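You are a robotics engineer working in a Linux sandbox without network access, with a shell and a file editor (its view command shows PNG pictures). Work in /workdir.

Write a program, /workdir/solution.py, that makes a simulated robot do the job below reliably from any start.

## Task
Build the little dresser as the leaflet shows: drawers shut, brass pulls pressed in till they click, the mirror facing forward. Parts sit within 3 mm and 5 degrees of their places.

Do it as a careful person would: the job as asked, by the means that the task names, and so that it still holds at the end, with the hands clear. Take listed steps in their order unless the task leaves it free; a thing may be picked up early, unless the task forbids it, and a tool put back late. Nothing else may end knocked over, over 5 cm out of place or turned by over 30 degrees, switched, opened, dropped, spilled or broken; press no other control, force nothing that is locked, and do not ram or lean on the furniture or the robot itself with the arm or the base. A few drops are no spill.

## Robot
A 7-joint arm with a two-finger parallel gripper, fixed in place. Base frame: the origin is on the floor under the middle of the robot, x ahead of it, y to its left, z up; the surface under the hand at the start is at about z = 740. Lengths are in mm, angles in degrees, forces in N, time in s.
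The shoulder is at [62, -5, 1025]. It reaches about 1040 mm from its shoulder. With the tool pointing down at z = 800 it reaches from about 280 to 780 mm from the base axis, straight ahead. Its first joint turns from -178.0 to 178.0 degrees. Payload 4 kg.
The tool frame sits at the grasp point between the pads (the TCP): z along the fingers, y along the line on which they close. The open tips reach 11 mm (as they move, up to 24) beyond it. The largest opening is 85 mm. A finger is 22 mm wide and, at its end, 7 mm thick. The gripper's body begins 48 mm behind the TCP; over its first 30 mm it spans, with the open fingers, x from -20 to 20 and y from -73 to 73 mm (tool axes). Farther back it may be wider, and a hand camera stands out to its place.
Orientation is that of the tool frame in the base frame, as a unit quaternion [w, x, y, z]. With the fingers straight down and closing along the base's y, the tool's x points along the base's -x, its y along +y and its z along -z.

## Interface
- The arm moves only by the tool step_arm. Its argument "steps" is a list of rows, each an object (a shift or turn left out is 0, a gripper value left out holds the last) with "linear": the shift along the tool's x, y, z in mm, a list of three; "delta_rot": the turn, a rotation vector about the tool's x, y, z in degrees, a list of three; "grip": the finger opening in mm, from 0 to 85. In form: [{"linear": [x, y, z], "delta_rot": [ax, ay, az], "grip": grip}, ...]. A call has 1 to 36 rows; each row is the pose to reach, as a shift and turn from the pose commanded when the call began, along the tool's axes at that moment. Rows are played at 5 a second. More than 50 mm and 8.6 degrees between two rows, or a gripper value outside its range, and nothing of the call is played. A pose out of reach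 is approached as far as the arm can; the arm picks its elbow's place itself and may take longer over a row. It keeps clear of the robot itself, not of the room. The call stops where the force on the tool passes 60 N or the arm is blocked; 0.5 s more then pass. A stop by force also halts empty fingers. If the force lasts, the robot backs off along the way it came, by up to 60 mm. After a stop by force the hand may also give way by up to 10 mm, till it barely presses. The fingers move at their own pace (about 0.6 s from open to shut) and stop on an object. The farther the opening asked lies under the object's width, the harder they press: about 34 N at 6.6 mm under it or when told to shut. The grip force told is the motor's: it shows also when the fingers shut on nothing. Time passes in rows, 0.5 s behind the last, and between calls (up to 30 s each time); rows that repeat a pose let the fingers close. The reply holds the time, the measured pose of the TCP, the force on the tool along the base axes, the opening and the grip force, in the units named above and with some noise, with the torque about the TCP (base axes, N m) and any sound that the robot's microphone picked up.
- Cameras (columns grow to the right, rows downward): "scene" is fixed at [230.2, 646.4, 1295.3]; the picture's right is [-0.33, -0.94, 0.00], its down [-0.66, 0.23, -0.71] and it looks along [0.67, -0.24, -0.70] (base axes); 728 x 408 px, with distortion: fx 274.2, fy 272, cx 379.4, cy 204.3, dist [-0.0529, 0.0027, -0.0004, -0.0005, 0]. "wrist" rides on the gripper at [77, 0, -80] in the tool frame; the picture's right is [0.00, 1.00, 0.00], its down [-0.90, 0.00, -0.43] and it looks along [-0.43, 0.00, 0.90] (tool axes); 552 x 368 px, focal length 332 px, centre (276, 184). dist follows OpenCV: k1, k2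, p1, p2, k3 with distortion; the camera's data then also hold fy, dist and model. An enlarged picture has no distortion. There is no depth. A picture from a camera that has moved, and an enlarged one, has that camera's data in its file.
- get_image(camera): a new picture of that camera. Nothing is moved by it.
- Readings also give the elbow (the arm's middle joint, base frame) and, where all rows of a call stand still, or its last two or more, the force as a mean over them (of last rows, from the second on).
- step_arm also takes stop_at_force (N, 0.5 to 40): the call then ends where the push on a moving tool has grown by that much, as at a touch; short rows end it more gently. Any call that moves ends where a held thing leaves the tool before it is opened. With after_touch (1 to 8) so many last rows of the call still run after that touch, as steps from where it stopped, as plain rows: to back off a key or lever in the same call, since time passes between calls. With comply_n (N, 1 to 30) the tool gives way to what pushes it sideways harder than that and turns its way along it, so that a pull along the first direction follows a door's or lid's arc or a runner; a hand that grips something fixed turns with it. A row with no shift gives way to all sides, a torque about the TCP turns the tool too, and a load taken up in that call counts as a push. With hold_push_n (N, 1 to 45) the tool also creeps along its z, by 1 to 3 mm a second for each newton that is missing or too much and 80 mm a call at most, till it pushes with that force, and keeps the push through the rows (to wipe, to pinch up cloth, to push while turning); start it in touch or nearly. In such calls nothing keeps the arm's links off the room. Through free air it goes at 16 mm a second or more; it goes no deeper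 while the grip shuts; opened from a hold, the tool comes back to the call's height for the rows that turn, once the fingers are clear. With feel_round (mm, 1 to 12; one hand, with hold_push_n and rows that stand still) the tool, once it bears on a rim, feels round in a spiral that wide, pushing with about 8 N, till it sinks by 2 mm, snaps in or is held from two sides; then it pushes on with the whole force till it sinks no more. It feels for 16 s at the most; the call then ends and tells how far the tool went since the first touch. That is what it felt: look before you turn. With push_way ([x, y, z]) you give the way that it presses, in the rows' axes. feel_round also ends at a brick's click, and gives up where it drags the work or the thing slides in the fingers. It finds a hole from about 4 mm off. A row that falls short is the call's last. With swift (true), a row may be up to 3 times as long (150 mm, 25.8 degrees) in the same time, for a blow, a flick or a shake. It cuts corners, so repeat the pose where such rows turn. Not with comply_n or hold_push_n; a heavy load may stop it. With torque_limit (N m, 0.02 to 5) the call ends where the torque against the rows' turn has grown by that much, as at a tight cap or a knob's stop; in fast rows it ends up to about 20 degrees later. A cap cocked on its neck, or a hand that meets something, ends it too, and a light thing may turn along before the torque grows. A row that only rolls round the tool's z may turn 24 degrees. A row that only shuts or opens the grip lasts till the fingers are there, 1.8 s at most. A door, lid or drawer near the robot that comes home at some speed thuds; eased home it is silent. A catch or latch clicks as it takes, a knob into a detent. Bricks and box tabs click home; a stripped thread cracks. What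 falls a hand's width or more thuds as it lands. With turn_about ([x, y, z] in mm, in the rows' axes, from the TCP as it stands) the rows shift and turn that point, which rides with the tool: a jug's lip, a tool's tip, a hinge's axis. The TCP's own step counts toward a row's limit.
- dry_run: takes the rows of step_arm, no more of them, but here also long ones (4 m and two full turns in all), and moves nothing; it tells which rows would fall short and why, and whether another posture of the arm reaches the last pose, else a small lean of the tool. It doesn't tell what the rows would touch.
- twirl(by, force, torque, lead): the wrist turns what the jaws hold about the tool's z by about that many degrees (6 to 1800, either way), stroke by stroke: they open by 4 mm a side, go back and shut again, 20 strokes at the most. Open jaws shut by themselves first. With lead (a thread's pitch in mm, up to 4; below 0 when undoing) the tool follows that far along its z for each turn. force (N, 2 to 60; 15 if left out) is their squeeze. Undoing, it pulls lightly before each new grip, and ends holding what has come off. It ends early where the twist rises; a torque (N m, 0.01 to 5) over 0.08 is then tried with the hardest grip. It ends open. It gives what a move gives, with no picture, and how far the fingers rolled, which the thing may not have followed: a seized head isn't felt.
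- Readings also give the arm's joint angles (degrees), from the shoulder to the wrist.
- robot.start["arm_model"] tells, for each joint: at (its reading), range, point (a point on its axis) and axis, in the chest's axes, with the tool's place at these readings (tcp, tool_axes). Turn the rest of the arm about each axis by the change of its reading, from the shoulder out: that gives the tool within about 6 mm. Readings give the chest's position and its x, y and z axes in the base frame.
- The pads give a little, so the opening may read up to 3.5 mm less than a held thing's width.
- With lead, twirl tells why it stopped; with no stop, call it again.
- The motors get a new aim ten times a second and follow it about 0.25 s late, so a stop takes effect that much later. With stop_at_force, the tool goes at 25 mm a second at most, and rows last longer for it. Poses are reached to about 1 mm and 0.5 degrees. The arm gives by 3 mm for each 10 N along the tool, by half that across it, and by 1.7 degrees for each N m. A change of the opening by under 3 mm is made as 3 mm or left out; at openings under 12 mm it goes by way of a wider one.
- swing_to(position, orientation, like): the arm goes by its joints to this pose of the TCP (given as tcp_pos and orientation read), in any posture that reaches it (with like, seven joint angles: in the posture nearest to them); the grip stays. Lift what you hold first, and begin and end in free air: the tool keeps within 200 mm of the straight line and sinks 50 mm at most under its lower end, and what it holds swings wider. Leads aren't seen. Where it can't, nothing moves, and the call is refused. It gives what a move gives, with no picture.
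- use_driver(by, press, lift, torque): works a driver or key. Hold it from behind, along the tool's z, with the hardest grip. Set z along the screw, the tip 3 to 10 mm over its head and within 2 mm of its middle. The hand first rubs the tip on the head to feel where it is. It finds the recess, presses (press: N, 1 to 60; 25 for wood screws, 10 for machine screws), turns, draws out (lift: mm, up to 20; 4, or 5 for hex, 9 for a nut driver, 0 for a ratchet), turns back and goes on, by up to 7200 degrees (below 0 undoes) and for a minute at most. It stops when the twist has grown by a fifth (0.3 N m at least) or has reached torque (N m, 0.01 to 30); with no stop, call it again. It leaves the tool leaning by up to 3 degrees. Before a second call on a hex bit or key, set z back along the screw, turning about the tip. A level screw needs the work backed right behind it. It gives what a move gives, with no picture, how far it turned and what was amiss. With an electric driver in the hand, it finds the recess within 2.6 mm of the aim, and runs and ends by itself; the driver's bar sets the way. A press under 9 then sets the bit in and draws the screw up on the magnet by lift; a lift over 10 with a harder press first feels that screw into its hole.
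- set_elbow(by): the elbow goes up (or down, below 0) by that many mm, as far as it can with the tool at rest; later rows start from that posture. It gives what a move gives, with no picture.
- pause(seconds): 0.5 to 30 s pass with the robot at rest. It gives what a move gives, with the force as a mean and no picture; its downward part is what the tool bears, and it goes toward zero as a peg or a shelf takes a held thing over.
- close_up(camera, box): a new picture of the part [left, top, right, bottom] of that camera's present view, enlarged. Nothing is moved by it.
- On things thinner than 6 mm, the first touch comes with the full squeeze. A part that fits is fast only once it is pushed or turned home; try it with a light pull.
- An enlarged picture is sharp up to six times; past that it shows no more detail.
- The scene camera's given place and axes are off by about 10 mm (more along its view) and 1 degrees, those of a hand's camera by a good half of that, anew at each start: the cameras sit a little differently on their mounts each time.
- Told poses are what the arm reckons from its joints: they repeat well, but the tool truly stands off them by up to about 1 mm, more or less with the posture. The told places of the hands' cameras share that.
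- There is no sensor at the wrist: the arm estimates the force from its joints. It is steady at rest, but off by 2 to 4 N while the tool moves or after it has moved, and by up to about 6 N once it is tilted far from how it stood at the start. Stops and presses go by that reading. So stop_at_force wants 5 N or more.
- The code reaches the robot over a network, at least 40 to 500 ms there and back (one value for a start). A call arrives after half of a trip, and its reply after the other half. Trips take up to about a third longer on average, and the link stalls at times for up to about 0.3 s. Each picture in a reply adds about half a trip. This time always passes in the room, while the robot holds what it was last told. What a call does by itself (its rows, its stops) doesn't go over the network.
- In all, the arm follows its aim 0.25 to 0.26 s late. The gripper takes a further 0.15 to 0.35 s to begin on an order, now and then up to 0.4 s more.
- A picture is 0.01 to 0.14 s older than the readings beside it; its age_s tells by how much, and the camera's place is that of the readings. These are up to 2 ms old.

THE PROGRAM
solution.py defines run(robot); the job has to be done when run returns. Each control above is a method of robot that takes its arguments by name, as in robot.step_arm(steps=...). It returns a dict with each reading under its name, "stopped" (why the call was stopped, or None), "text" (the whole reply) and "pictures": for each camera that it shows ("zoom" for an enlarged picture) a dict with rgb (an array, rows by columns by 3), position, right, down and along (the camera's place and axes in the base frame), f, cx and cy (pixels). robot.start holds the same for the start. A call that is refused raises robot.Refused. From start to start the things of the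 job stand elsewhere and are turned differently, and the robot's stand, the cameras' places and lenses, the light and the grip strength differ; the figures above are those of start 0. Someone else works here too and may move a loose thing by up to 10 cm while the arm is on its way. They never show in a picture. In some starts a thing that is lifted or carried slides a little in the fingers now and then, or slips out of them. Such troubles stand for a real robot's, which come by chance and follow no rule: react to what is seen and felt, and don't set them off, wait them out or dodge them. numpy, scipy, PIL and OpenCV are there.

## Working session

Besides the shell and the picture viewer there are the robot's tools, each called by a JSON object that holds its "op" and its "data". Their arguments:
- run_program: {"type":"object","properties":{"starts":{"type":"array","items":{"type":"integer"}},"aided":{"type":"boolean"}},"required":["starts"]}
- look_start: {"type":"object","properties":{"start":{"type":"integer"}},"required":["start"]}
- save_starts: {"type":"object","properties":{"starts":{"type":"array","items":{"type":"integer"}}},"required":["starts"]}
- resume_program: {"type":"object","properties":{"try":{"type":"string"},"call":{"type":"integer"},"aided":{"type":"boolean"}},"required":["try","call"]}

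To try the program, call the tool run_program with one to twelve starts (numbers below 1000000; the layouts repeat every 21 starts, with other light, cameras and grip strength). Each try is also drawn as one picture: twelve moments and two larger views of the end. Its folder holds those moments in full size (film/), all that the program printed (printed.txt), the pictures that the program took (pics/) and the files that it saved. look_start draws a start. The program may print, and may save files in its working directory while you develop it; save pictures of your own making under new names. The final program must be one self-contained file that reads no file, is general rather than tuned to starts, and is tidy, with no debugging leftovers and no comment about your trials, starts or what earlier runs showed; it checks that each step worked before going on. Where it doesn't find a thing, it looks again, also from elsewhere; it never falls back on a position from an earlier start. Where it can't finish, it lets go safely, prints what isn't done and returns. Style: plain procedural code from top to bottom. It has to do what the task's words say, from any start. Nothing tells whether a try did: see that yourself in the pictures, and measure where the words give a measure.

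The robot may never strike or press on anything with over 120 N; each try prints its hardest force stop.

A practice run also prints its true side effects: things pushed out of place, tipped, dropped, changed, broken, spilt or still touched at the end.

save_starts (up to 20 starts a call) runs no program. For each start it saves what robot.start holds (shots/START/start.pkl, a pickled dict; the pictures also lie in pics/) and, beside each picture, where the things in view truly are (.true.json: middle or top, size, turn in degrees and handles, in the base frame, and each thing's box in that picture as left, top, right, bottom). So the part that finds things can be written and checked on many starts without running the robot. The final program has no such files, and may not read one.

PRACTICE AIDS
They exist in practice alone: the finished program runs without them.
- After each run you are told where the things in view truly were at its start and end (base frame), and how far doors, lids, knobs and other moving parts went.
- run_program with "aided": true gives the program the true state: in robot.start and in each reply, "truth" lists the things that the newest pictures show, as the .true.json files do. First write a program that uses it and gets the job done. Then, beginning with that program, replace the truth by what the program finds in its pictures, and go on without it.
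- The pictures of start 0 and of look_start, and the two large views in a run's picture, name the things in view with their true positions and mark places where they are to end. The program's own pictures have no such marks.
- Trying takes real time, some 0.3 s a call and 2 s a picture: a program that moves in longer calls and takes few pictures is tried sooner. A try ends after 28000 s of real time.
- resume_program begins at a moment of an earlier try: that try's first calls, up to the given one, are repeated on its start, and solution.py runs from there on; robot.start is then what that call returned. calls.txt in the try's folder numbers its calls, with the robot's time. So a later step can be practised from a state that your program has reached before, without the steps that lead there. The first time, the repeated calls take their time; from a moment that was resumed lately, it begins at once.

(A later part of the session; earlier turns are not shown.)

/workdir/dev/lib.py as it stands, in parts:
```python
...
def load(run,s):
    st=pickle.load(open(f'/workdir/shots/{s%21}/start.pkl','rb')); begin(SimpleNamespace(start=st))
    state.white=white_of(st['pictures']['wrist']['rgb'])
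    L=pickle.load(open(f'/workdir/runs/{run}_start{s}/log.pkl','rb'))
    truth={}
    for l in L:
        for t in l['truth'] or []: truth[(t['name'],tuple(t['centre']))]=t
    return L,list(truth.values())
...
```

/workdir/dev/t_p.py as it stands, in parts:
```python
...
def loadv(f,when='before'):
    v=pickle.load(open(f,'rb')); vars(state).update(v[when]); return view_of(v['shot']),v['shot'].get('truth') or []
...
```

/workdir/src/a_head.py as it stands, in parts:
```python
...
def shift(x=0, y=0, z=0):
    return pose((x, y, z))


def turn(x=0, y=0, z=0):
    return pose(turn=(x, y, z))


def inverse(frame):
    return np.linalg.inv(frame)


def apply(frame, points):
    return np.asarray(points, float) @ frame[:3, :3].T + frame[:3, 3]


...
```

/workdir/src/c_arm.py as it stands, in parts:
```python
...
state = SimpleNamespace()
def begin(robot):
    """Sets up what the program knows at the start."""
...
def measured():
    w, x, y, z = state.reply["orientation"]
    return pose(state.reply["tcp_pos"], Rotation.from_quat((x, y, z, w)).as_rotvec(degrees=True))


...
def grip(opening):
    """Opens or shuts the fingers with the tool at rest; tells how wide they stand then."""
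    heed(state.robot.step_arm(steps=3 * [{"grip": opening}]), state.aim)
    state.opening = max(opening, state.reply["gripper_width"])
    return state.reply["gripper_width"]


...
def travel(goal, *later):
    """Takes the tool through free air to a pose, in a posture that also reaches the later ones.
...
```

```bash
cd /workdir && cat src/g_job.py dev/wrap.py dev/mk.py
```

```text
# ---------------------------------------------------------------- handling the parts

def zoom_on(view, points, margin=15):
    """An enlarged view of these points."""
    pixels = pixels_of(view, points)
    size = np.array(view.free.shape[::-1], float)
    low, high = np.clip(pixels.min(0) - margin, 0, size), np.clip(pixels.max(0) + margin, 0, size)
    half = size * np.clip(((high - low) / size).max(), 0.25, 0.6) / 2
    middle = np.clip((low + high) / 2, half, size - half)
    return look(box=list(np.r_[middle - half, middle + half]))


def corners_of(name, frame):
    boxes = BOXES[kind_of(name)]
    return apply(frame, list(product(*zip(boxes[:, 0:6:2].min(0), boxes[:, 1:6:2].max(0)))))


def go_to(goal, *later):
    if not travel(goal, *later):
        raise Trouble("no clear way for the arm")


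def creep(goal, force, pace=2.0):
    """Moves straight and slowly till the tool is there or meets this force; tells what is left."""
    slide(goal, pace, stop_at_force=force)
    return apart(measured(), goal)[0]


def sight_stock(name):
    """Measures a waiting part from above it; tells whether it is still about where it was."""
    stand = stand_of(name)
    views = [look()]
    if not refine(stand, views):
        return False
    if stand != name:
        views.append(zoom_on(views[0], corners_of(name, state.poses[name])))
        spread = {"back": (3, 0.7, 0.3, 3, 0.1, 0.4), "mirror": (3, 0.7, 0.3, 2, 0.1, 0.4),
                  "pull": (0.3, 0.5, 0.2, 0.1, 0.1, 0.5)}.get(kind_of(name), (0.6, 2, 0.3, 0.2, 1, 0.4))
        note(name, fit(name, state.poses[name], views, spread)[0])
    return True


def squeeze(name):
    """Shuts the fingers on a part, and notes how it then sits between them."""
    if abs(grip(0) - HANDLING[kind_of(name)].width + 1) > 3:
        raise Trouble(f"the fingers stand {state.reply['gripper_width']} mm apart on the {name}")
    grasp = inverse(measured()) @ upright(state.poses[name])
    move_to_stand(name, None, state.poses[name])
    state.held, state.grasp = name, grasp


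def centred(grasp, hold):
    """The grasp nearest to this one in which the part lies flat between the pads, as in the hold."""
    miss = offset(np.eye(4), grasp @ hold)
    return pose(miss[:3] * (1, 0, 1), miss[3:] * (0, 1, 0)) @ inverse(hold)


def take(name):
    """Takes up the part that is to go in next; tells the plan for it."""
    how = HANDLING[kind_of(name)]
    grip(60)
    for _ in range(4):
        chosen = choose_part(name)
        if chosen.merit < -90:
            raise Trouble(f"no way to bring the {name} to its place")
        tools = picking(name, upright(state.poses[name]), chosen.first)
        go_to(*tools)
        if not sight_stock(name):
            find_again(stand_of(name))
        elif apart(tools[1], upright(state.poses[name]) @ chosen.first)[0] < 6:
            break
    else:
        raise Trouble(f"the {name} does not stay put")
    above, on, lifted = picking(name, upright(state.poses[name]), chosen.first)
    grip(how.opening)
    if creep(on, 8, pace=4) > 2.5:
        slide(above)
        raise Trouble(f"the fingers were stopped on their way to the {name}")
    squeeze(name)
    state.grasp = state.taken = centred(state.grasp, chosen.first)
    if creep(shift(z=how.lift + 20) @ state.aim, 25, pace=4) > 3:
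        raise Trouble(f"the {name} does not come free")
    return chosen


def let_go(name, stand):
    """Opens the fingers and draws the hand back."""
    frame = measured() @ state.grasp
    grip(HANDLING[kind_of(name)].opening)
    state.held = None
    move_to_stand(name, stand, frame)
    creep(state.aim @ shift(z=-HOVER), 12, pace=5)


def resting_places(name):
    """Where a part may be set down for a new hold."""
    if name == "mirror":
        return [upright(state.poses["rack"]) @ pose((x, 0, 6), (0, 0, yaw))
                for x in (96, 32) for yaw in (90, -90)]
    return [shift(*spot[:2], state.table + 8) @ turn(z=yaw)
            for spot in state.vacated for yaw in range(0, 360, 30)]


def change_hold(name, chosen):
    """Sets the part down, turns the loosened fingers about it, and takes it up again."""
    how = HANDLING[kind_of(name)]
    others = obstacles(without=["table"])

    def tools_at(frame):
        return [*picking(name, frame, inverse(state.grasp))[:0:-1], *picking(name, frame, chosen.hold)[1:]]

    def merit(frame):
        return merit_of(name, tools_at(frame), others) - np.abs(
            posture(*tools_at(frame))[0] - state.reply["joint angles"]).max() / 100

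    frame = max(resting_places(name), key=merit)
    lifted, down = tools_at(frame)[:2]
    go_to(*tools_at(frame))
    look()
    slide(shift(z=how.lift + 3) @ down, 5)
    if creep(shift(z=-2) @ down, 6, pace=1) > 4.5:
        slide(lifted)
        raise Trouble(f"the {name} could not be set down")
    slide(shift(z=0.7) @ state.aim)
    frame = shift(z=frame[2, 3] - (state.aim @ state.grasp)[2, 3]) @ state.aim @ state.grasp
    grip(how.width + 4)
    look()
    slide(frame @ chosen.hold, 2)
    look()
    note(name, frame)
    squeeze(name)
    state.grasp = state.taken = centred(state.grasp, chosen.hold)
    slide(shift(z=how.lift + 20) @ state.aim, 5)


def sight_dresser(name, views):
    """Measures the dresser, and the parts that are to take this one in."""
    frame, share, _ = fit("plinth", state.poses["plinth"], views, (1.5, 1.5, 0.5, 0.15, 0.15, 0.7))
    if share < 0.45:
        return False
    note("plinth", frame)
    for host in hosts_of(name):
        if host != "plinth":
            note(host, fit(host, state.poses[host], views, LOOSENESS[kind_of(host)])[0])
    return True


LOOSENESS = {"left side": (0.4, 0.4, 0.2, 0.1, 0.5, 0.3), "right side": (0.4, 0.4, 0.2, 0.1, 0.5, 0.3),
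             "back": (0.5, 0.4, 0.3, 0.3, 0.1, 0.2), "drawer": (0.8, 0.6, 0.4, 0.2, 0.1, 0.3),
             "top": (0.5, 0.5, 0.3, 0.1, 0.1, 0.3), "pull": (0.3, 0.5, 0.3, 0.3, 0.3, 0.3),
             "post": (0.3, 0.3, 0.2, 1.5, 1.5, 1), "mirror": (1.5, 0.5, 0.3, 2, 0.2, 0.4)}


def sight_held(name, views, hold):
    """Measures how the part sits in the fingers."""
    tool = views[0].tool
    droop = 1.5 if kind_of(name) == "drawer" else 0.3
    frame, share, _ = fit(name, tool @ state.taken, views, (1.2, 0.7, 0.6, droop, 0.5, 0.3), pivot=tool)
    state.grasp = inverse(tool) @ frame
    state.poses[name] = frame
    return share


def put_in(name, chosen):
    """Brings the held part to its place, pushes it home and lets go."""
    how = HANDLING[kind_of(name)]

    def tool(out):
        return on_way_in(name, out) @ chosen.spin @ inverse(state.grasp)

    go_to(*(tool(out) for out in (how.looks[0], how.looks[0] / 2, 0)))
    for out in how.looks:
        if out != how.looks[0] and creep(tool(out), 6, pace=3) > 2:
            raise Trouble(f"the {name} met something on its way in")
        views = [look()]
        views.append(zoom_on(views[0], apply(state.poses[name], nearest_foot(name, views[0])), 60))
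        sight_held(name, views, chosen.hold)
        if kind_of(name) not in BULKY and not sight_dresser(name, views):
            raise Trouble("the dresser is not where it was")
    slide(tool(how.looks[-1] - 2))
    left = creep(tool(-2), 25 if kind_of(name) == "pull" else 8, pace=1.5)
    look()
    if left > 5:
        raise Trouble(f"the {name} stopped {left - 2:.0f} mm short of its place")
    let_go(name, "plinth")


def nearest_foot(name, view):
    """The lowest of the held part's edge points that the view shows."""
    points = EDGES[kind_of(name)][0]
    seen = apply(state.poses[name], points + EDGES[kind_of(name)][2])
    shown = (view.free[pixel_index(view, pixels_of(view, seen))]
             & (cast(camera_of(view)[:3, 3], seen, {name: state.poses[name]})[0] > 0.999))
    return points[shown][points[shown, 2] < points[shown, 2].min() + 10]


def check(name):
    """Looks whether a part that was let go sits in its place."""
    views = [look()]
    note(name, place_of(name))
    sight_dresser(name, views)
    frame, share, _ = fit(name, place_of(name), views, np.maximum(LOOSENESS[kind_of(name)], 0.7))
    note(name, frame)
    return share


def prepare():
    state.white = white_of(state.robot.start["pictures"]["wrist"]["rgb"])
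    views = survey()
    calibrate()
    for name in LOOSE[1:]:
        if name in state.poses:
            refine(name, [best_view(middle_of(name, state.poses[name]), views)], (6, 6, 0.5, 0.1, 0.1, 1.5))
    state.vacated = [middle_of(name, state.poses[name]) for name in LOOSE[1:5]]
    choose_front()


BULKY = ("drawer", "top")


def preview(name):
    """Measures the dresser from near the pose in which a bulky part will hide it."""
    above = place_of(name) @ shift(y=35 * (name != "top"), z=40 * (name != "top") + 60) @ choose_part(name).hold
    if not sight_dresser(name, views_from([shift(z=up) @ above for up in (30, 0, 60)], 1)):
        raise Trouble("the dresser is not where it was")


def build(name):
    if kind_of(name) in BULKY:
        preview(name)
    chosen = take(name)
    if chosen.first is not chosen.hold:
        change_hold(name, chosen)
    put_in(name, chosen)
    check(name)


def run(robot):
    begin(robot)
    prepare()
    for name in STEPS:
        build(name)


# ================================================================ development wrapper
import base64, pickle, sys, time, traceback, zlib, os
np.set_printoptions(precision=2, suppress=True, linewidth=200)
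D = SimpleNamespace(calls=0, pending=[], n=0, truth={}, out=open("trace.txt", "w"), step="prep", t0=time.time())
def say(*a):
    print(*a, file=D.out, flush=True)
def dev_overlay(view, items):
    im = cv2.resize((255 * (view.rgb[:, :, ::-1] / 255.) ** .75).astype(np.uint8), None, fx=2, fy=2, interpolation=cv2.INTER_CUBIC)
    for name, frame in items.items():
        l = edge_lines(name, items, view, 5)
        if not l or not len(l.seen): continue
        gap, w = nearest_edges(l, 1.5)
        tol = 2.2 * np.hypot(0.5, 0.25 * view.focus / l.seen[:, 2])
        for p, g, ww, b, t in zip(l.pixels, gap, w, l.border, tol):
            ok = abs(g) < t and ww > (.15 if b else .08)
            cv2.circle(im, tuple(np.rint(((p + .5) * 2 - .5) * 8).astype(int)), 10, ((0, 255, 0) if b else (255, 255, 0)) if ok else ((0, 0, 255) if b else (255, 0, 255)), -1, cv2.LINE_AA, 3)
    return im
def snapshot():
    return deepcopy({k: v for k, v in vars(state).items() if k not in ("robot", "reply")} | {"reply": {k: v for k, v in state.reply.items() if k not in ("pictures", "truth", "arm_model")}})
def flush():
    for tag, shot, view, before in D.pending:
        if D.step != "prep" and OVERLAYS:
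            im = dev_overlay(view, {k: v for k, v in things_near(view.tool[:3, 3], 300).items() if k != "leaflet"})
            cv2.putText(im, tag, (5, 20), 0, 0.7, (0, 255, 255), 2)
            cv2.imwrite(f"o_{tag}.jpg", im)
        pickle.dump(dict(shot=shot, before=before, after=snapshot()), open(f"v_{tag}.pkl", "wb"))
    D.pending = []
class Proxy:
    def __init__(self, robot):
        self.real, self.start, self.Refused = robot, robot.start, robot.Refused
    def __getattr__(self, name):
        def call(**kw):
            if name not in ("get_image", "close_up"): flush()
            try:
                r = getattr(self.real, name)(**kw)
            except self.Refused as e:
                say("   refused", name, str(e)[:200]); raise
            D.calls += 1
            if name in ("get_image", "close_up"):
                D.shot = dict(list(r["pictures"].values())[0], truth=r.get("truth")); D.truth = r.get("truth") or []
            else:
                extra = {k: v for k, v in r.items() if not k.startswith(("joints allow", "stopped in")) and k not in ("stopped", "text", "time", "tcp_pos", "orientation", "wrist_force", "ft_torque", "gripper_width", "grip_force", "joint angles", "mean force", "elbow", "pictures", "truth", "chest position", "chest axes")}
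                last = kw["steps"][-1] if "steps" in kw else {}
                f = np.array(r["wrist_force"]); who = sys._getframe(1)
                while who.f_code.co_name in ("slide", "creep", "grip", "swing", "settle", "travel", "go_to"): who = who.f_back
                loud = r["stopped"] or extra or np.abs(f).max() > 3.5
                if name == "step_arm" or loud:
                    say(("!" if loud else " ") + f"#{D.calls} {who.f_code.co_name}", name if not last else f"g{last['grip']}" if "grip" in last else np.round(last["linear"], 1), "at", r["tcp_pos"], "F", np.round(f).astype(int), "w", r["gripper_width"], (r["stopped"] or "").replace("the force on the tool changed by as much as was asked", "touch")[:60].split(";")[0], extra or "")
            return r
        return call
TRUE = {"plinth": "dresser plinth", "left side": "left dresser side", "right side": "right dresser side", "back": "back panel", "drawer": "little drawer", "top": "dresser top", "post": "mirror post", "mirror": "framed mirror", "pull": "brass pull", "rack": "panel rack", "post holder": "post holder", "pull holder": "knob holder", "leaflet": "dresser leaflet"}
def versus(name, frame):
    B = BOXES[kind_of(name)]; c = apply(frame, (B[:, 0:6:2].min(0) + B[:, 1:6:2].max(0)) / 2)
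    ts = [t for t in D.truth if t["name"] == TRUE[kind_of(name)]]
    if not ts: return ""
    t = min(ts, key=lambda t: np.linalg.norm(c - t["centre"]))
    return "e " + " ".join(map(str, np.round([*((c - t['centre']) @ frame[:3, :3]), (bearing(frame[:3, 0]) - t['yaw'] + 90) % 180 - 90], 1))) + (f" tilt {t['tilt']}" if t['tilt'] % 90 else "")
real_look, real_fit = look, fit
def look(box=None):
    view = real_look(box); D.n += 1
    tag = f"{D.calls:04d}_{D.step.replace(' ', '')}_{sys._getframe(1).f_code.co_name}"
    D.pending.append((tag, D.shot, view, snapshot()))
    return view
def fit(name, frame, views, spread, pivot=None, **kw):
    r = real_fit(name, frame, views, spread, pivot, **kw)
    who = sys._getframe(1).f_code.co_name
    if who != "find":
        p = frame if pivot is None else pivot
        say(f" v{D.calls} {name} {who[-6:]} {r[1]:.2f}/{sum(len(m[2]) for m in r[2])}", *np.round(offset(p, r[0] @ inverse(frame) @ p), 1), versus(name, r[0]))
    return r
real_build = build
class Halt(Exception): pass
def build(name):
    flush(); D.step = name
    if name == STOP_AT: raise Halt()
    pickle.dump((name, D.calls, snapshot()), open(f"s_{name.replace(' ', '')}.pkl", "wb"))
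    say(f"== {name} from call {D.calls}, real {time.time() - D.t0:.0f} s")
    real_build(name)
    say("   placed", name, offset(state.poses["plinth"] @ PLACES[name], state.poses[name]))
real_prepare = prepare
def prepare():
    if not RESUME:
        real_prepare(); say("camera", offset(np.eye(4), state.camera_error))
real_run = run
def run(robot):
    global STEPS, begin
    robot = Proxy(robot)
    try:
        if RESUME:
            name, D.calls, snap = pickle.loads(zlib.decompress(base64.b64decode(RESUME)))
            vars(state).update(snap); state.robot = robot
            if name is None:
                D.step = "x"; experiment()
            else:
                for step in STEPS[STEPS.index(name):]: build(step)
        else:
            real_run(robot)
    except Halt:
        pass
    except Exception as e:
        say(traceback.format_exc()); print("FAILED at", D.step, repr(e))
    flush(); print(f"calls {D.calls} real {time.time() - D.t0:.0f} s")
"""python3 dev/mk.py [resume=runs/X/s_name.pkl] [stop=name] [plain]"""
import sys,glob,base64,zlib,pickle
a=dict((x.split('=')+[''])[:2] for x in sys.argv[1:])
s=''.join(open(f).read().rstrip('\n')+'\n\n\n' for f in sorted(glob.glob('/workdir/src/*.py'))).rstrip('\n')+'\n'
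if 'plain' not in a:
    r=None
    if 'resume' in a:
        b=open(a['resume'],'rb').read()
        if '/v_' in a['resume']:
            import numpy; v=pickle.loads(b); b=pickle.dumps((None,int(a['resume'].split('/v_')[1][:4]),v[a.get('when','before')]))
        r=base64.b64encode(zlib.compress(b)).decode(); print('resume at call',pickle.loads(b)[1])
    s+=open('/workdir/dev/wrap.py').read()+f"RESUME = {r!r}\nSTOP_AT = {a.get('stop')!r}\nOVERLAYS = {'noov' not in a}\n"
    if 'extra' in a: s+=open(a['extra']).read()
open('/workdir/solution.py','w').write(s); compile(s,'s','exec'); print(len(s.splitlines()),'lines')
```

```bash
cd /workdir && cat dev/x1.py dev/ed.py dev/lib.py dev/t_p.py; cat runs/015_start5/trace.txt | head -80; ls runs/015_start5 runs/015_start5/pics | head -60; ls start0/pics shots | head -40
```

```text
def experiment():
    name = "pull 1"
    v = look()
    place = shift(432, -27, 762) @ turn(z=25.2) @ shift(0.3, -65.8, 19.8)
    tool = lambda out, dz=0: place @ shift(0, -out, dz) @ inverse(state.taken)
    slide(tool(12)); look(); slide(tool(12)); look()
    for out in np.arange(10, -16, -1.5):
        slide(tool(out), 2)
        r = state.reply
        m = offset(place, measured() @ state.taken)
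        f = np.array(r.get("mean force", r["wrist_force"])) @ place[:3, :3]
        print(out, m[:3], f, r["stopped"] or "")
        if np.linalg.norm(f) > 22 or "click" in r["text"]: break
    print(r["text"][:200], list(r))
    look()
    for t in D.truth:
        if t["name"] in ("brass pull", "little drawer"): print(apply(inverse(place), t["centre"]), t["tilt"])
def sub(path, *pairs):
    path='/workdir/'+path; s=open(path).read()
    for a,b in zip(pairs[::2],pairs[1::2]):
        assert s.count(a)==1,(path,s.count(a),a)
        s=s.replace(a,b)
    open(path,'w').write(s)
def redef(path,name,text):
    import re
    path='/workdir/'+path; s=open(path).read()
    m=re.search(r'^def %s\(.*?(?=^\S|\Z)'%name,s,re.S|re.M); assert m,name
    m2=re.compile(r'^(?=\S)',re.M).search(s,m.start()+1); end=m2.start() if m2 else len(s)
    open(path,'w').write(s[:m.start()]+(text.strip('\n')+'\n\n\n' if text else '')+s[end:])
import pickle,time,sys,glob
for f in sorted(glob.glob('/workdir/src/*.py')): exec(compile(open(f).read(),f,'exec'))
np.set_printoptions(precision=2,suppress=True,linewidth=190)
PAL=np.array([(128,128,128),(0,200,0),(0,60,255),(120,200,240),(200,0,200),(0,255,255),(255,200,0)],np.float32)
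def load(run,s):
    st=pickle.load(open(f'/workdir/shots/{s%21}/start.pkl','rb')); begin(SimpleNamespace(start=st))
    state.white=white_of(st['pictures']['wrist']['rgb'])
    L=pickle.load(open(f'/workdir/runs/{run}_start{s}/log.pkl','rb'))
    truth={}
    for l in L:
        for t in l['truth'] or []: truth[(t['name'],tuple(t['centre']))]=t
    return L,list(truth.values())
def overlay(view,items,sc=2):
    im=cv2.resize((255*(view.rgb[:,:,::-1]/255.)**.75).astype(np.uint8),None,fx=sc,fy=sc,interpolation=cv2.INTER_CUBIC)
    for name,frame in items:
        l=edge_lines(name,dict(items),view,5)
        if not l or not len(l.seen): continue
        gap,w=nearest_edges(l,1.5)
        for p,g,ww,b in zip(l.pixels,gap,w,l.border):
            ok=abs(g)<1.3 and ww>(.15 if b else .05)
            cv2.circle(im,tuple(np.rint(((p+.5)*sc-.5)*8).astype(int)),8,((0,255,0) if b else (255,255,0)) if ok else ((0,0,255) if b else (255,0,255)),-1,cv2.LINE_AA,3)
    return im
def tile(ims,n,out='/workdir/dev/g1.png'):
    ims=list(ims)
    while len(ims)%n: ims.append(ims[0]*0)
    cv2.imwrite(out,np.vstack([np.hstack(ims[i:i+n]) for i in range(0,len(ims),n)]))
exec(open('/workdir/dev/lib.py').read())
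def loadv(f,when='before'):
    v=pickle.load(open(f,'rb')); vars(state).update(v[when]); return view_of(v['shot']),v['shot'].get('truth') or []
if __name__=='__main__':
  for f in sorted(glob.glob('/workdir/runs/013_start5/v_02[678]*pull*')+glob.glob('/workdir/runs/014_start5/v_*')):
    if 'zoom' in f: continue
    v,T=loadv(f); P=shift(432,-27,762)@turn(z=25)
    tool=inverse(P)@v.tool
    out=f"{f[-26:-12]} tcp {tool[:3,3]} pred {(tool@state.taken)[:3,3]-(0,3,0)}"
    for n in ('brass pull','little drawer','dresser plinth'):
        ts=[t for t in T if t['name']==n]
        if ts:
            t=min(ts,key=lambda t:np.linalg.norm(t['centre']-v.tool[:3,3]+(0,0,30))); out+=f" | {apply(inverse(P),t['centre'])} t{t['tilt']} {t['foot_top_z']}"
    print(out)
 #281 experiment [-15.7   1.5   7.6] at [472.8, -113.9, 801.1] F [ 2  0 -2] w 15.9  
 #283 experiment [ 0.1 -0.4 -0.6] at [474.0, -113.8, 801.7] F [ 0  1 -1] w 15.9  
 #285 experiment [-2.   0.4  0.7] at [472.9, -112.6, 801.4] F [ 3 -2 -2] w 15.9  
 #286 experiment [-1.4 -0.   0.4] at [472.5, -111.6, 801.5] F [ 3 -3 -2] w 15.9  
!#287 experiment [-1.4  0.   0.4] at [472.2, -110.8, 802.3] F [ 4 -3 -1] w 15.9  
!#288 experiment [-1.4 -0.   0.4] at [471.8, -109.9, 802.6] F [ 4 -6 -1] w 15.9  
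!#289 experiment [-1.4  0.   0.4] at [471.4, -109.3, 802.7] F [ 5 -6  0] w 15.9  
!#290 experiment [-1.4 -0.   0.4] at [470.8, -109.0, 803.5] F [ 4 -6  1] w 15.9  
!#291 experiment [-1.4  0.   0.4] at [470.9, -107.4, 803.9] F [ 5 -7  3] w 15.9  
!#292 experiment [-1.4 -0.   0.4] at [470.3, -106.6, 803.9] F [ 5 -8  4] w 15.9  
!#293 experiment [-1.4  0.   0.4] at [469.6, -105.6, 804.6] F [ 5 -7  4] w 15.9  
!#294 experiment [-1.4 -0.   0.4] at [469.0, -104.6, 805.0] F [ 6 -7  4] w 15.9  
!#295 experiment [-1.4  0.   0.4] at [468.6, -103.8, 804.7] F [ 5 -7  5] w 15.9  
!#296 experiment [-1.4  0.   0.4] at [468.3, -102.6, 805.1] F [ 5 -8  5] w 15.9  {'heard': 'snap'}
!#297 experiment [-1.4 -0.   0.4] at [468.2, -102.4, 805.3] F [  6 -11   5] w 15.9  
!#298 experiment [-1.4  0.   0.4] at [468.0, -102.4, 805.5] F [  7 -12   6] w 15.9  
!#299 experiment [-1.4 -0.   0.4] at [467.9, -102.3, 805.8] F [  7 -14   6] w 15.9  
!#300 experiment [-1.4  0.   0.4] at [467.8, -102.2, 806.1] F [  7 -15   6] w 15.9  
!#301 experiment [-1.4 -0.   0.4] at [467.8, -102.0, 806.5] F [  8 -17   7] w 15.9  
!#302 experiment [-1.4  0.   0.4] at [467.8, -101.3, 807.3] F [ 10 -18   7] w 15.9  
runs/015_start5:
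calls.txt
film
film.png
o_0280_x_experiment.jpg
o_0282_x_experiment.jpg
o_0284_x_experiment.jpg
o_0303_x_experiment.jpg
pics
printed.txt
solution.py
trace.txt
v_0280_x_experiment.pkl
v_0282_x_experiment.pkl
v_0284_x_experiment.pkl
v_0303_x_experiment.pkl

runs/015_start5/pics:
323_wrist.json
323_wrist.png
324_wrist.json
324_wrist.png
326_wrist.json
326_wrist.png
328_wrist.json
328_wrist.png
347_wrist.json
347_wrist.png
shots:
0
1
10
11
12
13
14
15
16
17
18
19
2
3
4
5
6
7
8
9

start0/pics:
000_scene.json
000_scene.png
000_wrist.json
000_wrist.png
```

View /workdir/start0/pics/000_scene.png

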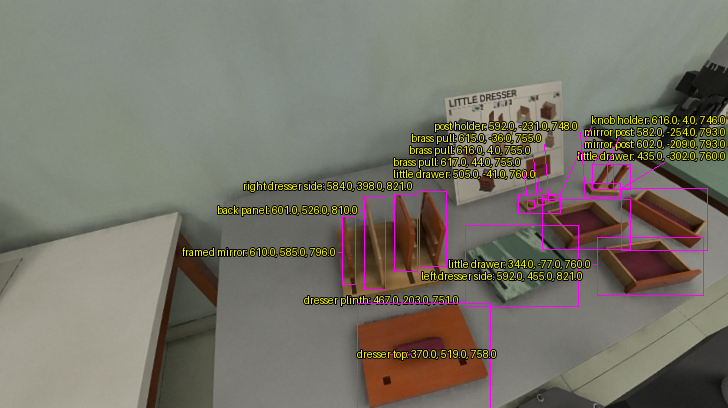

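View /workdir/runs/015_start5/film.png

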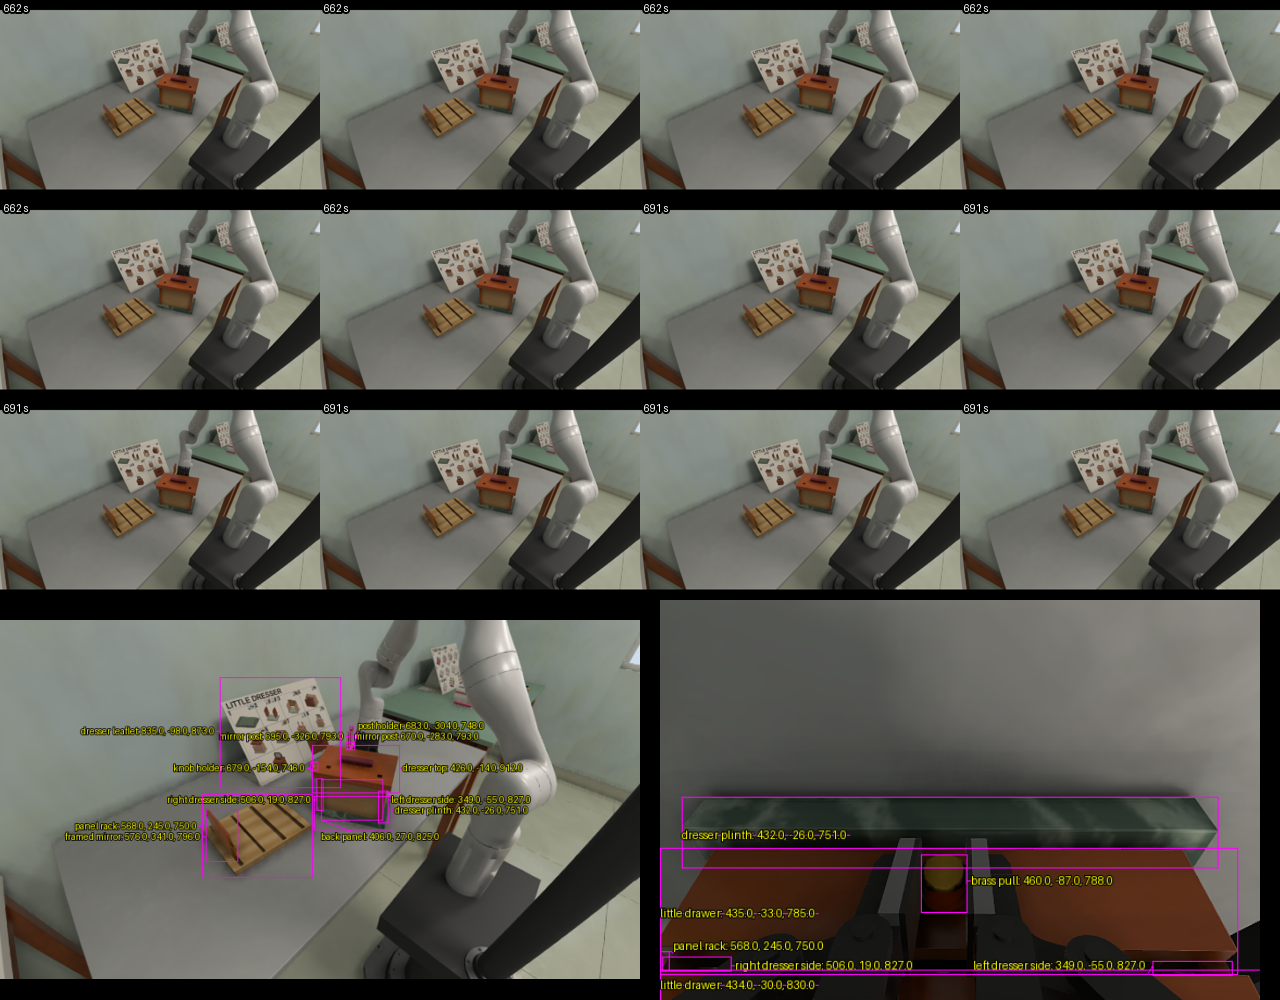

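```bash
cd /workdir && ls -la runs/015_start5/film; cat runs/015_start5/printed.txt; tail -30 runs/015_start5/calls.txt; grep -h heard runs/01[2345]*/trace.txt
```

```text
total 2504
drwxr-xr-x 2 agent agent   4096 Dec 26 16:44 .
drwxr-xr-x 4 agent agent   4096 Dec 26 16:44 ..
-rw-r--r-- 1 agent agent 211186 Jan  1  1970 00_662s.png
-rw-r--r-- 1 agent agent 211186 Jan  1  1970 01_662s.png
-rw-r--r-- 1 agent agent 211186 Jan  1  1970 02_662s.png
-rw-r--r-- 1 agent agent 211186 Jan  1  1970 03_662s.png
-rw-r--r-- 1 agent agent 211186 Jan  1  1970 04_662s.png
-rw-r--r-- 1 agent agent 211186 Jan  1  1970 05_662s.png
-rw-r--r-- 1 agent agent 211301 Jan  1  1970 06_691s.png
-rw-r--r-- 1 agent agent 211301 Jan  1  1970 07_691s.png
-rw-r--r-- 1 agent agent 211301 Jan  1  1970 08_691s.png
-rw-r--r-- 1 agent agent 211301 Jan  1  1970 09_691s.png
-rw-r--r-- 1 agent agent 211301 Jan  1  1970 10_691s.png
-rw-r--r-- 1 agent agent 211301 Jan  1  1970 11_691s.png
10.0 [  0.29 -10.47  -0.03] [ 2.12 -2.62 -1.82] 
8.5 [ 0.38 -9.34  0.12] [ 1.89 -3.87 -1.85] 
7.0 [ 0.44 -8.43  0.98] [ 1.79 -4.65 -1.4 ] 
5.5 [ 0.48 -7.39  1.33] [ 1.62 -7.27 -0.6 ] 
4.0 [ 0.41 -6.66  1.45] [ 1.79 -7.12 -0.46] 
2.5 [ 0.02 -6.14  2.24] [ 1.39 -6.92  0.55] 
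1.0 [ 0.79 -4.62  2.75] [ 1.5  -8.5   2.81] 
-0.5 [ 0.64 -3.59  2.8 ] [ 1.32 -9.22  3.65] 
-2.0 [ 0.44 -2.39  3.5 ] [ 1.8  -8.65  3.83] 
-3.5 [ 0.32 -1.22  3.9 ] [ 2.44 -9.03  3.92] 
-5.0 [ 0.3  -0.33  3.6 ] [ 1.5  -8.94  4.39] 
-6.5 [0.54 0.88 4.  ] [ 1.12 -9.77  5.33] 
-8.0 [0.57 0.99 4.09] [  0.97 -11.99   5.28] 
-9.5 [0.41 1.04 4.26] [  1.27 -13.52   5.81] 
-11.0 [0.31 1.15 4.53] [  0.32 -15.13   6.09] 
-12.5 [0.31 1.2  4.75] [  0.38 -16.74   6.04] 
-14.0 [0.42 1.35 5.12] [ -0.1  -18.98   6.9 ] 
-15.5 [0.71 1.89 5.83] [  1.15 -20.1    6.61] 
time: 690.9
tcp_pos: [467.8, -101.3, 807.3]
orientation: [-0.079, 0.835, -0.532, -0.116]
wrist_force: [9.5, -17.5, 6.8]
mean force: [9.6, -17.7, 6.61]
ft_torque: [0.5, 0.61, 0.05]
gripper_width: 15.9
 ['stopped', 'text', 'time', 'tcp_pos', 'orientation', 'wrist_force', 'mean force', 'ft_torque', 'gripper_width', 'grip_force', 'joint angles', 'elbow', "joints allow a turn about the tool's z of", 'chest position', 'chest axes', 'truth', 'pictures']
[-0.14 59.09  3.2 ] 87
[ 0.23 62.23 48.2 ] 85
[-0.51 -0.41  6.2 ] 89
calls 303 real 62 s
274 647.8 s step_arm
275 650.4 s step_arm
276 655.3 s swing_to
277 660.2 s swing_to
278 661.6 s pause
279 661.9 s get_image
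280 662.3 s get_image
281 663.9 s step_arm
282 664.1 s get_image
283 665.7 s step_arm
284 665.9 s get_image
285 667.6 s step_arm
286 669.1 s step_arm
287 670.4 s step_arm
288 671.8 s step_arm
289 673.2 s step_arm
290 674.5 s step_arm
291 675.9 s step_arm
292 677.2 s step_arm
293 678.6 s step_arm
294 680.0 s step_arm
295 681.3 s step_arm
296 682.7 s step_arm
297 684.0 s step_arm
298 685.4 s step_arm
299 686.8 s step_arm
300 688.2 s step_arm
301 689.5 s step_arm
302 690.9 s step_arm
303 691.2 s get_image
!#296 experiment [-1.4  0.   0.4] at [468.3, -102.6, 805.1] F [ 5 -8  5] w 15.9  {'heard': 'snap'}
```

```bash
cd /workdir && cat > dev/t1.py <<'E'
exec(open('/workdir/dev/t_p.py').read().split("if __name__")[0])
P=shift(432,-27,762)@turn(z=25.2)
for f in sorted(glob.glob('/workdir/runs/015_start5/v_*')+glob.glob('/workdir/runs/014_start5/v_*')):
    v,T=loadv(f); r=state.reply
    print(f[-40:],np.array(r['wrist_force'])@P[:3,:3],np.array(r['ft_torque'])@P[:3,:3],(inverse(P)@v.tool)[:3,3], r['joint angles'])
    for t in T:
        if np.linalg.norm(np.array(t['centre'])-P[:3,3])<150: print('    ',t['name'],apply(inverse(P),t['centre']),t['tilt'])
E
python3 dev/t1.py
```

```text
/runs/014_start5/v_0280_x_experiment.pkl [ 0.29  1.08 -1.  ] [-0.05  0.12  0.11] [   1.85 -113.81   42.24] [-23.7, 43.2, 1.1, 93.7, -13.4, 56.2, -30.8]
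     dresser plinth [ -0.   0. -11.] 0
     left dresser side [-86.44   4.2   60.  ] 0
     right dresser side [87.13  4.31 60.  ] 0
     back panel [ 0.05 54.13 63.  ] 0
     little drawer [ -0.21  -9.85 104.  ] 90
     little drawer [-0.21 -9.85 20.  ] 90
     little drawer [  0.69 -10.27  62.  ] 90
     dresser top [  0.43   0.9  146.  ] 0
     brass pull [  0.96 -96.6   23.  ] 90
/runs/014_start5/v_0281_x_experiment.pkl [ 0.29  1.08 -1.  ] [-0.05  0.12  0.11] [   1.85 -113.81   42.24] [-23.7, 43.2, 1.1, 93.7, -13.4, 56.2, -30.8]
     dresser plinth [ -0.   0. -11.] 0
     left dresser side [-86.44   4.2   60.  ] 0
     right dresser side [87.13  4.31 60.  ] 0
     back panel [ 0.05 54.13 63.  ] 0
     little drawer [ -0.21  -9.85 104.  ] 90
     little drawer [-0.21 -9.85 20.  ] 90
     little drawer [  0.69 -10.27  62.  ] 90
     dresser top [  0.43   0.9  146.  ] 0
     brass pull [  0.96 -96.6   23.  ] 90
/runs/014_start5/v_0282_x_experiment.pkl [ 0.29  1.08 -1.  ] [-0.05  0.12  0.11] [   1.85 -113.81   42.24] [-23.7, 43.2, 1.1, 93.7, -13.4, 56.2, -30.8]
     dresser plinth [ -0.   0. -11.] 0
     left dresser side [-86.44   4.2   60.  ] 0
     right dresser side [87.13  4.31 60.  ] 0
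     back panel [ 0.05 54.13 63.  ] 0
     little drawer [ -0.21  -9.85 104.  ] 90
     little drawer [-0.21 -9.85 20.  ] 90
     little drawer [  0.69 -10.27  62.  ] 90
     dresser top [  0.43   0.9  146.  ] 0
     brass pull [  0.96 -96.6   23.  ] 90
/runs/014_start5/v_0284_x_experiment.pkl [ 1.   -2.57 -0.6 ] [ 0.4   0.12 -0.05] [ -1.   -94.87  41.59] [-22.5, 41.8, 1.3, 97.3, -14.3, 54.0, -32.8]
     dresser plinth [ -0.   0. -11.] 0
     left dresser side [-87.34   4.63  61.  ] 0
     right dresser side [86.22  4.74 61.  ] 0
     back panel [ 0.05 54.13 63.  ] 0
     little drawer [ -1.12  -9.42 104.  ] 90
     little drawer [-0.21 -9.85 20.  ] 90
     little drawer [ 0.21 -8.94 62.  ] 90
     dresser top [ -0.96   2.66 146.  ] 0
     brass pull [ -1.28 -77.87  22.  ] 90
/runs/014_start5/v_0286_x_experiment.pkl [ 1.4  -2.43 -0.7 ] [ 0.32  0.15 -0.05] [ -1.41 -94.86  41.78] [-22.6, 41.7, 1.3, 97.5, -14.4, 53.9, -32.8]
     dresser plinth [ -0.   0. -11.] 0
     left dresser side [-87.34   4.63  61.  ] 1
     right dresser side [86.22  4.74 61.  ] 1
     back panel [-0.85 54.56 63.  ] 0
     little drawer [ -1.12  -9.42 104.  ] 90
     little drawer [-0.21 -9.85 20.  ] 90
     little drawer [ 0.21 -8.94 62.  ] 90
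     dresser top [ -0.96   2.66 146.  ] 0
     brass pull [ -1.28 -77.87  23.  ] 90
/runs/014_start5/v_0302_x_experiment.pkl [  1.36 -17.55   4.9 ] [0.51 0.39 0.12] [ -1.36 -82.68  40.78] [-21.9, 40.5, 0.9, 100.0, -14.9, 51.6, -33.0]
     dresser plinth [ -0.11   4.47 -11.  ] 0
     left dresser side [-86.65  13.14  64.  ] 3
     right dresser side [86.49 12.35 64.  ] 3
     back panel [-0.16 63.07 63.  ] 4
     little drawer [ -0.9    0.43 108.  ] 87
     little drawer [-0.37 -3.14 23.  ] 87
     little drawer [ 0.05 -2.24 66.  ] 87
     dresser top [ -0.8   14.74 149.  ] 3
     brass pull [ -1.06 -68.02  24.  ] 110
/runs/015_start5/v_0280_x_experiment.pkl [ 0.29  1.08 -1.  ] [-0.05  0.12  0.11] [   2.   -113.47   42.42] [-23.7, 43.2, 1.1, 93.7, -13.4, 56.2, -30.8]
     dresser plinth [ -0.   0. -11.] 0
     left dresser side [-86.44   4.2   60.  ] 0
     right dresser side [87.13  4.31 60.  ] 0
     back panel [ 0.05 54.13 63.  ] 0
     little drawer [-0.21 -9.85 20.  ] 90
     little drawer [  0.69 -10.27  62.  ] 90
     dresser top [  0.43   0.9  146.  ] 0
     brass pull [  0.96 -96.6   23.  ] 90
/runs/015_start5/v_0282_x_experiment.pkl [ 2.34 -0.66 -1.8 ] [0.14 0.42 0.08] [ -0.1  -96.09  38.95] [-22.4, 42.3, 1.2, 96.8, -13.9, 54.0, -32.4]
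     dresser plinth [ -0.   0. -11.] 0
     left dresser side [-86.44   4.2   60.  ] 0
     right dresser side [87.13  4.31 60.  ] 0
     back panel [ 0.05 54.13 63.  ] 0
     little drawer [-0.21 -9.85 20.  ] 90
     little drawer [  0.69 -10.27  62.  ] 90
     dresser top [  0.43   0.9  146.  ] 0
     brass pull [ -0.8 -79.2  20. ] 90
/runs/015_start5/v_0284_x_experiment.pkl [ 0.2   1.12 -1.1 ] [-0.13  0.01  0.05] [  0.71 -96.48  39.62] [-22.5, 42.1, 1.0, 97.0, -13.9, 53.7, -31.9]
     dresser plinth [ -0.   0. -11.] 0
     left dresser side [-86.44   4.2   60.  ] 0
     right dresser side [87.13  4.31 60.  ] 0
     back panel [ 0.05 54.13 63.  ] 0
     little drawer [-0.21 -9.85 20.  ] 90
     little drawer [  0.69 -10.27  62.  ] 90
     dresser top [  0.43   0.9  146.  ] 0
     brass pull [  0.11 -79.62  20.  ] 90
/runs/015_start5/v_0303_x_experiment.pkl [  1.14 -19.88   6.8 ] [0.71 0.34 0.05] [  0.38 -82.88  45.17] [-21.9, 40.6, 0.7, 99.2, -14.6, 52.9, -32.5]
     dresser plinth [  0.43   0.9  -11.  ] 0
     left dresser side [-87.02  10.    65.  ] 5
     right dresser side [86.54 10.11 65.  ] 5
     back panel [-0.53 59.93 63.  ] 5
     little drawer [ 0.16 -6.71 23.  ] 87
     little drawer [ 0.53 -3.57 68.  ] 85
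     brass pull [ -0.21 -66.21  26.  ] 89
```

```bash
cd /workdir && python3 - <<'E'
import cv2
a=cv2.imread('runs/015_start5/film/00_662s.png');b=cv2.imread('runs/015_start5/film/11_691s.png')
print(a.shape)
import numpy as np
h,w=a.shape[:2]
c=lambda im:cv2.resize(im[int(h*.1):int(h*.62),int(w*.42):int(w*.72)],None,fx=3,fy=3,interpolation=cv2.INTER_CUBIC)
cv2.imwrite('dev/g1.png',np.hstack([c(a),c(b)]))
E
```

```text
(400, 640, 3)
```

View /workdir/dev/g1.png

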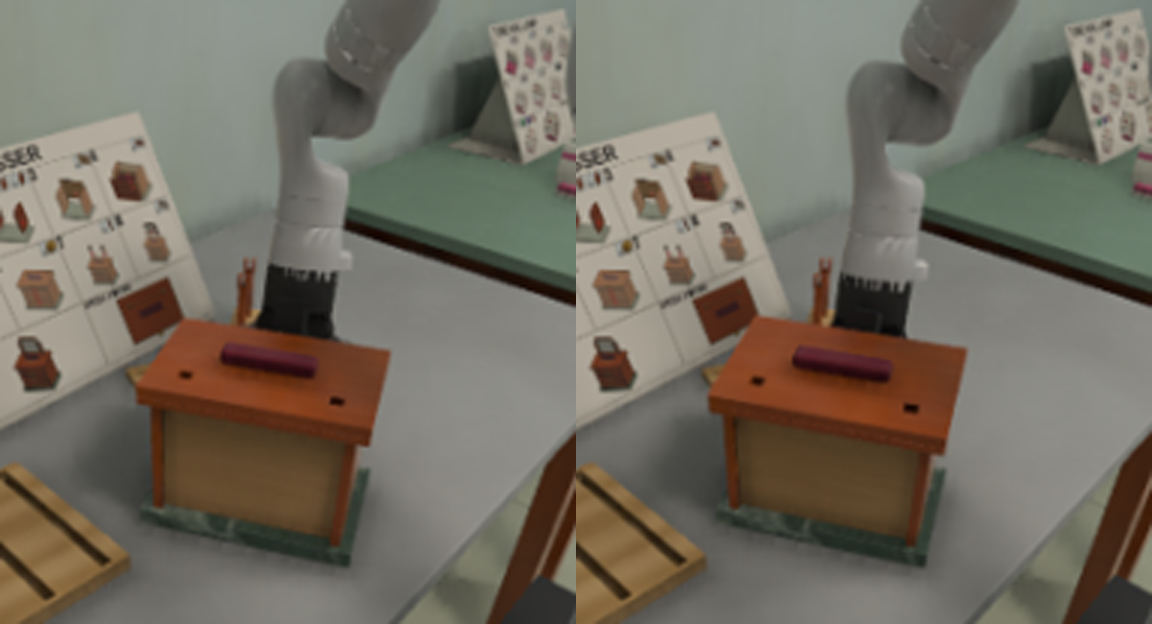

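```bash
cd /workdir && cat > dev/x2.py <<'E'
import pickle
def run(robot):
    begin(robot)
    sc=robot.start["pictures"]["scene"]; c=np.array(sc["position"])
    spot=np.array([480,470,1150.])
    ray=(spot-c)/np.linalg.norm(spot-c)
    z=np.array([0,0,-1.]); z-=ray*(z@ray); z/=np.linalg.norm(z)
    out=[]
    for sgn in (1,-1):
        T=np.eye(4); T[:3,1]=sgn*ray; T[:3,2]=z; T[:3,0]=np.cross(T[:3,1],z); T[:3,3]=spot+100*z
        print(travel(T)); grip(16)
        p=(spot-c)@np.c_[sc["right"],sc["down"],sc["along"]]
        u,v=sc["cx"]+sc["f"]*p[0]/p[2],sc["cy"]+sc["f"]*p[1]/p[2]
        r=robot.close_up(camera="scene",box=[u-190,max(v-105,0),u+190,max(v-105,0)+220])
        out.append((r["pictures"]["zoom"],measured()))
    pickle.dump(out,open("prof.pkl","wb"))
E
cat src/a_head.py src/b_parts.py src/c_arm.py dev/x2.py > solution.py
```

```text
(no output)
```

{"op": "run_program", "data": {"starts": [0], "aided": true}}

```text
start 0: the program ran to its end; ended at 25 s after 10 calls; force stops 0; side effects: none; picture: runs/016_start0/film.png
truly, at the start (base frame, mm): dresser plinth middle [467.0, 203.0, 751.0], turned 93.0 degrees; left dresser side middle [592.0, 455.0, 821.0], turned -99.0 degrees; right dresser side middle [584.0, 398.0, 821.0], turned -99.0 degrees; back panel middle [601.0, 526.0, 810.0], turned -9.0 degrees; little drawer middle [344.0, -77.0, 760.0], turned -102.0 degrees; little drawer middle [505.0, -41.0, 760.0], turned -95.0 degrees; little drawer middle [435.0, -302.0, 760.0], turned -168.0 degrees; dresser top middle [370.0, 519.0, 758.0], turned 82.0 degrees; mirror post middle [602.0, -209.0, 793.0], turned -114.0 degrees; mirror post middle [582.0, -254.0, 793.0], turned -114.0 degrees; framed mirror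 middle [610.0, 585.0, 796.0], turned -9.0 degrees; brass pull middle [617.0, 44.0, 755.0], turned -91.0 degrees; brass pull middle [616.0, 4.0, 755.0], turned -91.0 degrees; brass pull middle [615.0, -36.0, 755.0], turned -91.0 degrees; post holder middle [592.0, -231.0, 748.0], turned -114.0 degrees; knob holder middle [616.0, 4.0, 746.0], turned -91.0 degrees
truly, at the end (base frame, mm): dresser plinth middle [467.0, 203.0, 751.0], turned 93.0 degrees; left dresser side middle [592.0, 455.0, 821.0], turned -99.0 degrees; right dresser side middle [584.0, 398.0, 821.0], turned -99.0 degrees; back panel middle [601.0, 526.0, 810.0], turned -9.0 degrees; little drawer middle [344.0, -77.0, 760.0], turned -102.0 degrees; little drawer middle [505.0, -41.0, 760.0], turned -95.0 degrees; little drawer middle [435.0, -302.0, 760.0], turned -168.0 degrees; dresser top middle [370.0, 519.0, 758.0], turned 82.0 degrees; mirror post middle [602.0, -209.0, 793.0], turned -114.0 degrees; mirror post middle [582.0, -254.0, 793.0], turned -114.0 degrees; framed mirror middle [610.0, 585.0, 796.0], turned -9.0 degrees; brass pull middle [617.0, 44.0, 755.0], turned -91.0 degrees; brass pull middle [616.0, 4.0, 755.0], turned -91.0 degrees; brass pull middle [615.0, -36.0, 755.0], turned -91.0 degrees; panel rack middle [596.0, 490.0, 750.0], turned -99.0 degrees
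True
True
```

```bash
cd /workdir && cat > dev/t1.py <<'E'
exec(open('/workdir/dev/lib.py').read())
ims=[]
for sh,T in pickle.load(open('runs/016_start0/prof.pkl','rb')):
    im=cv2.resize((255*(sh['rgb'][:,:,::-1]/255.)**.6).astype(np.uint8),None,fx=1.5,fy=1.5,interpolation=cv2.INTER_CUBIC)
    def px(p):
        q=(apply(T,p)-sh['position'])@np.c_[sh['right'],sh['down'],sh['along']]
        return tuple(np.rint(1.5*(np.array([sh['cx'],sh['cy']])+sh['f']*q[:2]/q[2])).astype(int))
    for z in (0,-48,-78,-100,-160):
        for x in (-55,-38,-20,0,20,38,55,77): cv2.circle(im,px((x,0,z)),2,(0,0,255) if x<0 else (0,255,0),-1)
    ims.append(im)
cv2.imwrite('dev/g1.png',np.vstack(ims))
E
python3 dev/t1.py
```

```text
(no output)
```

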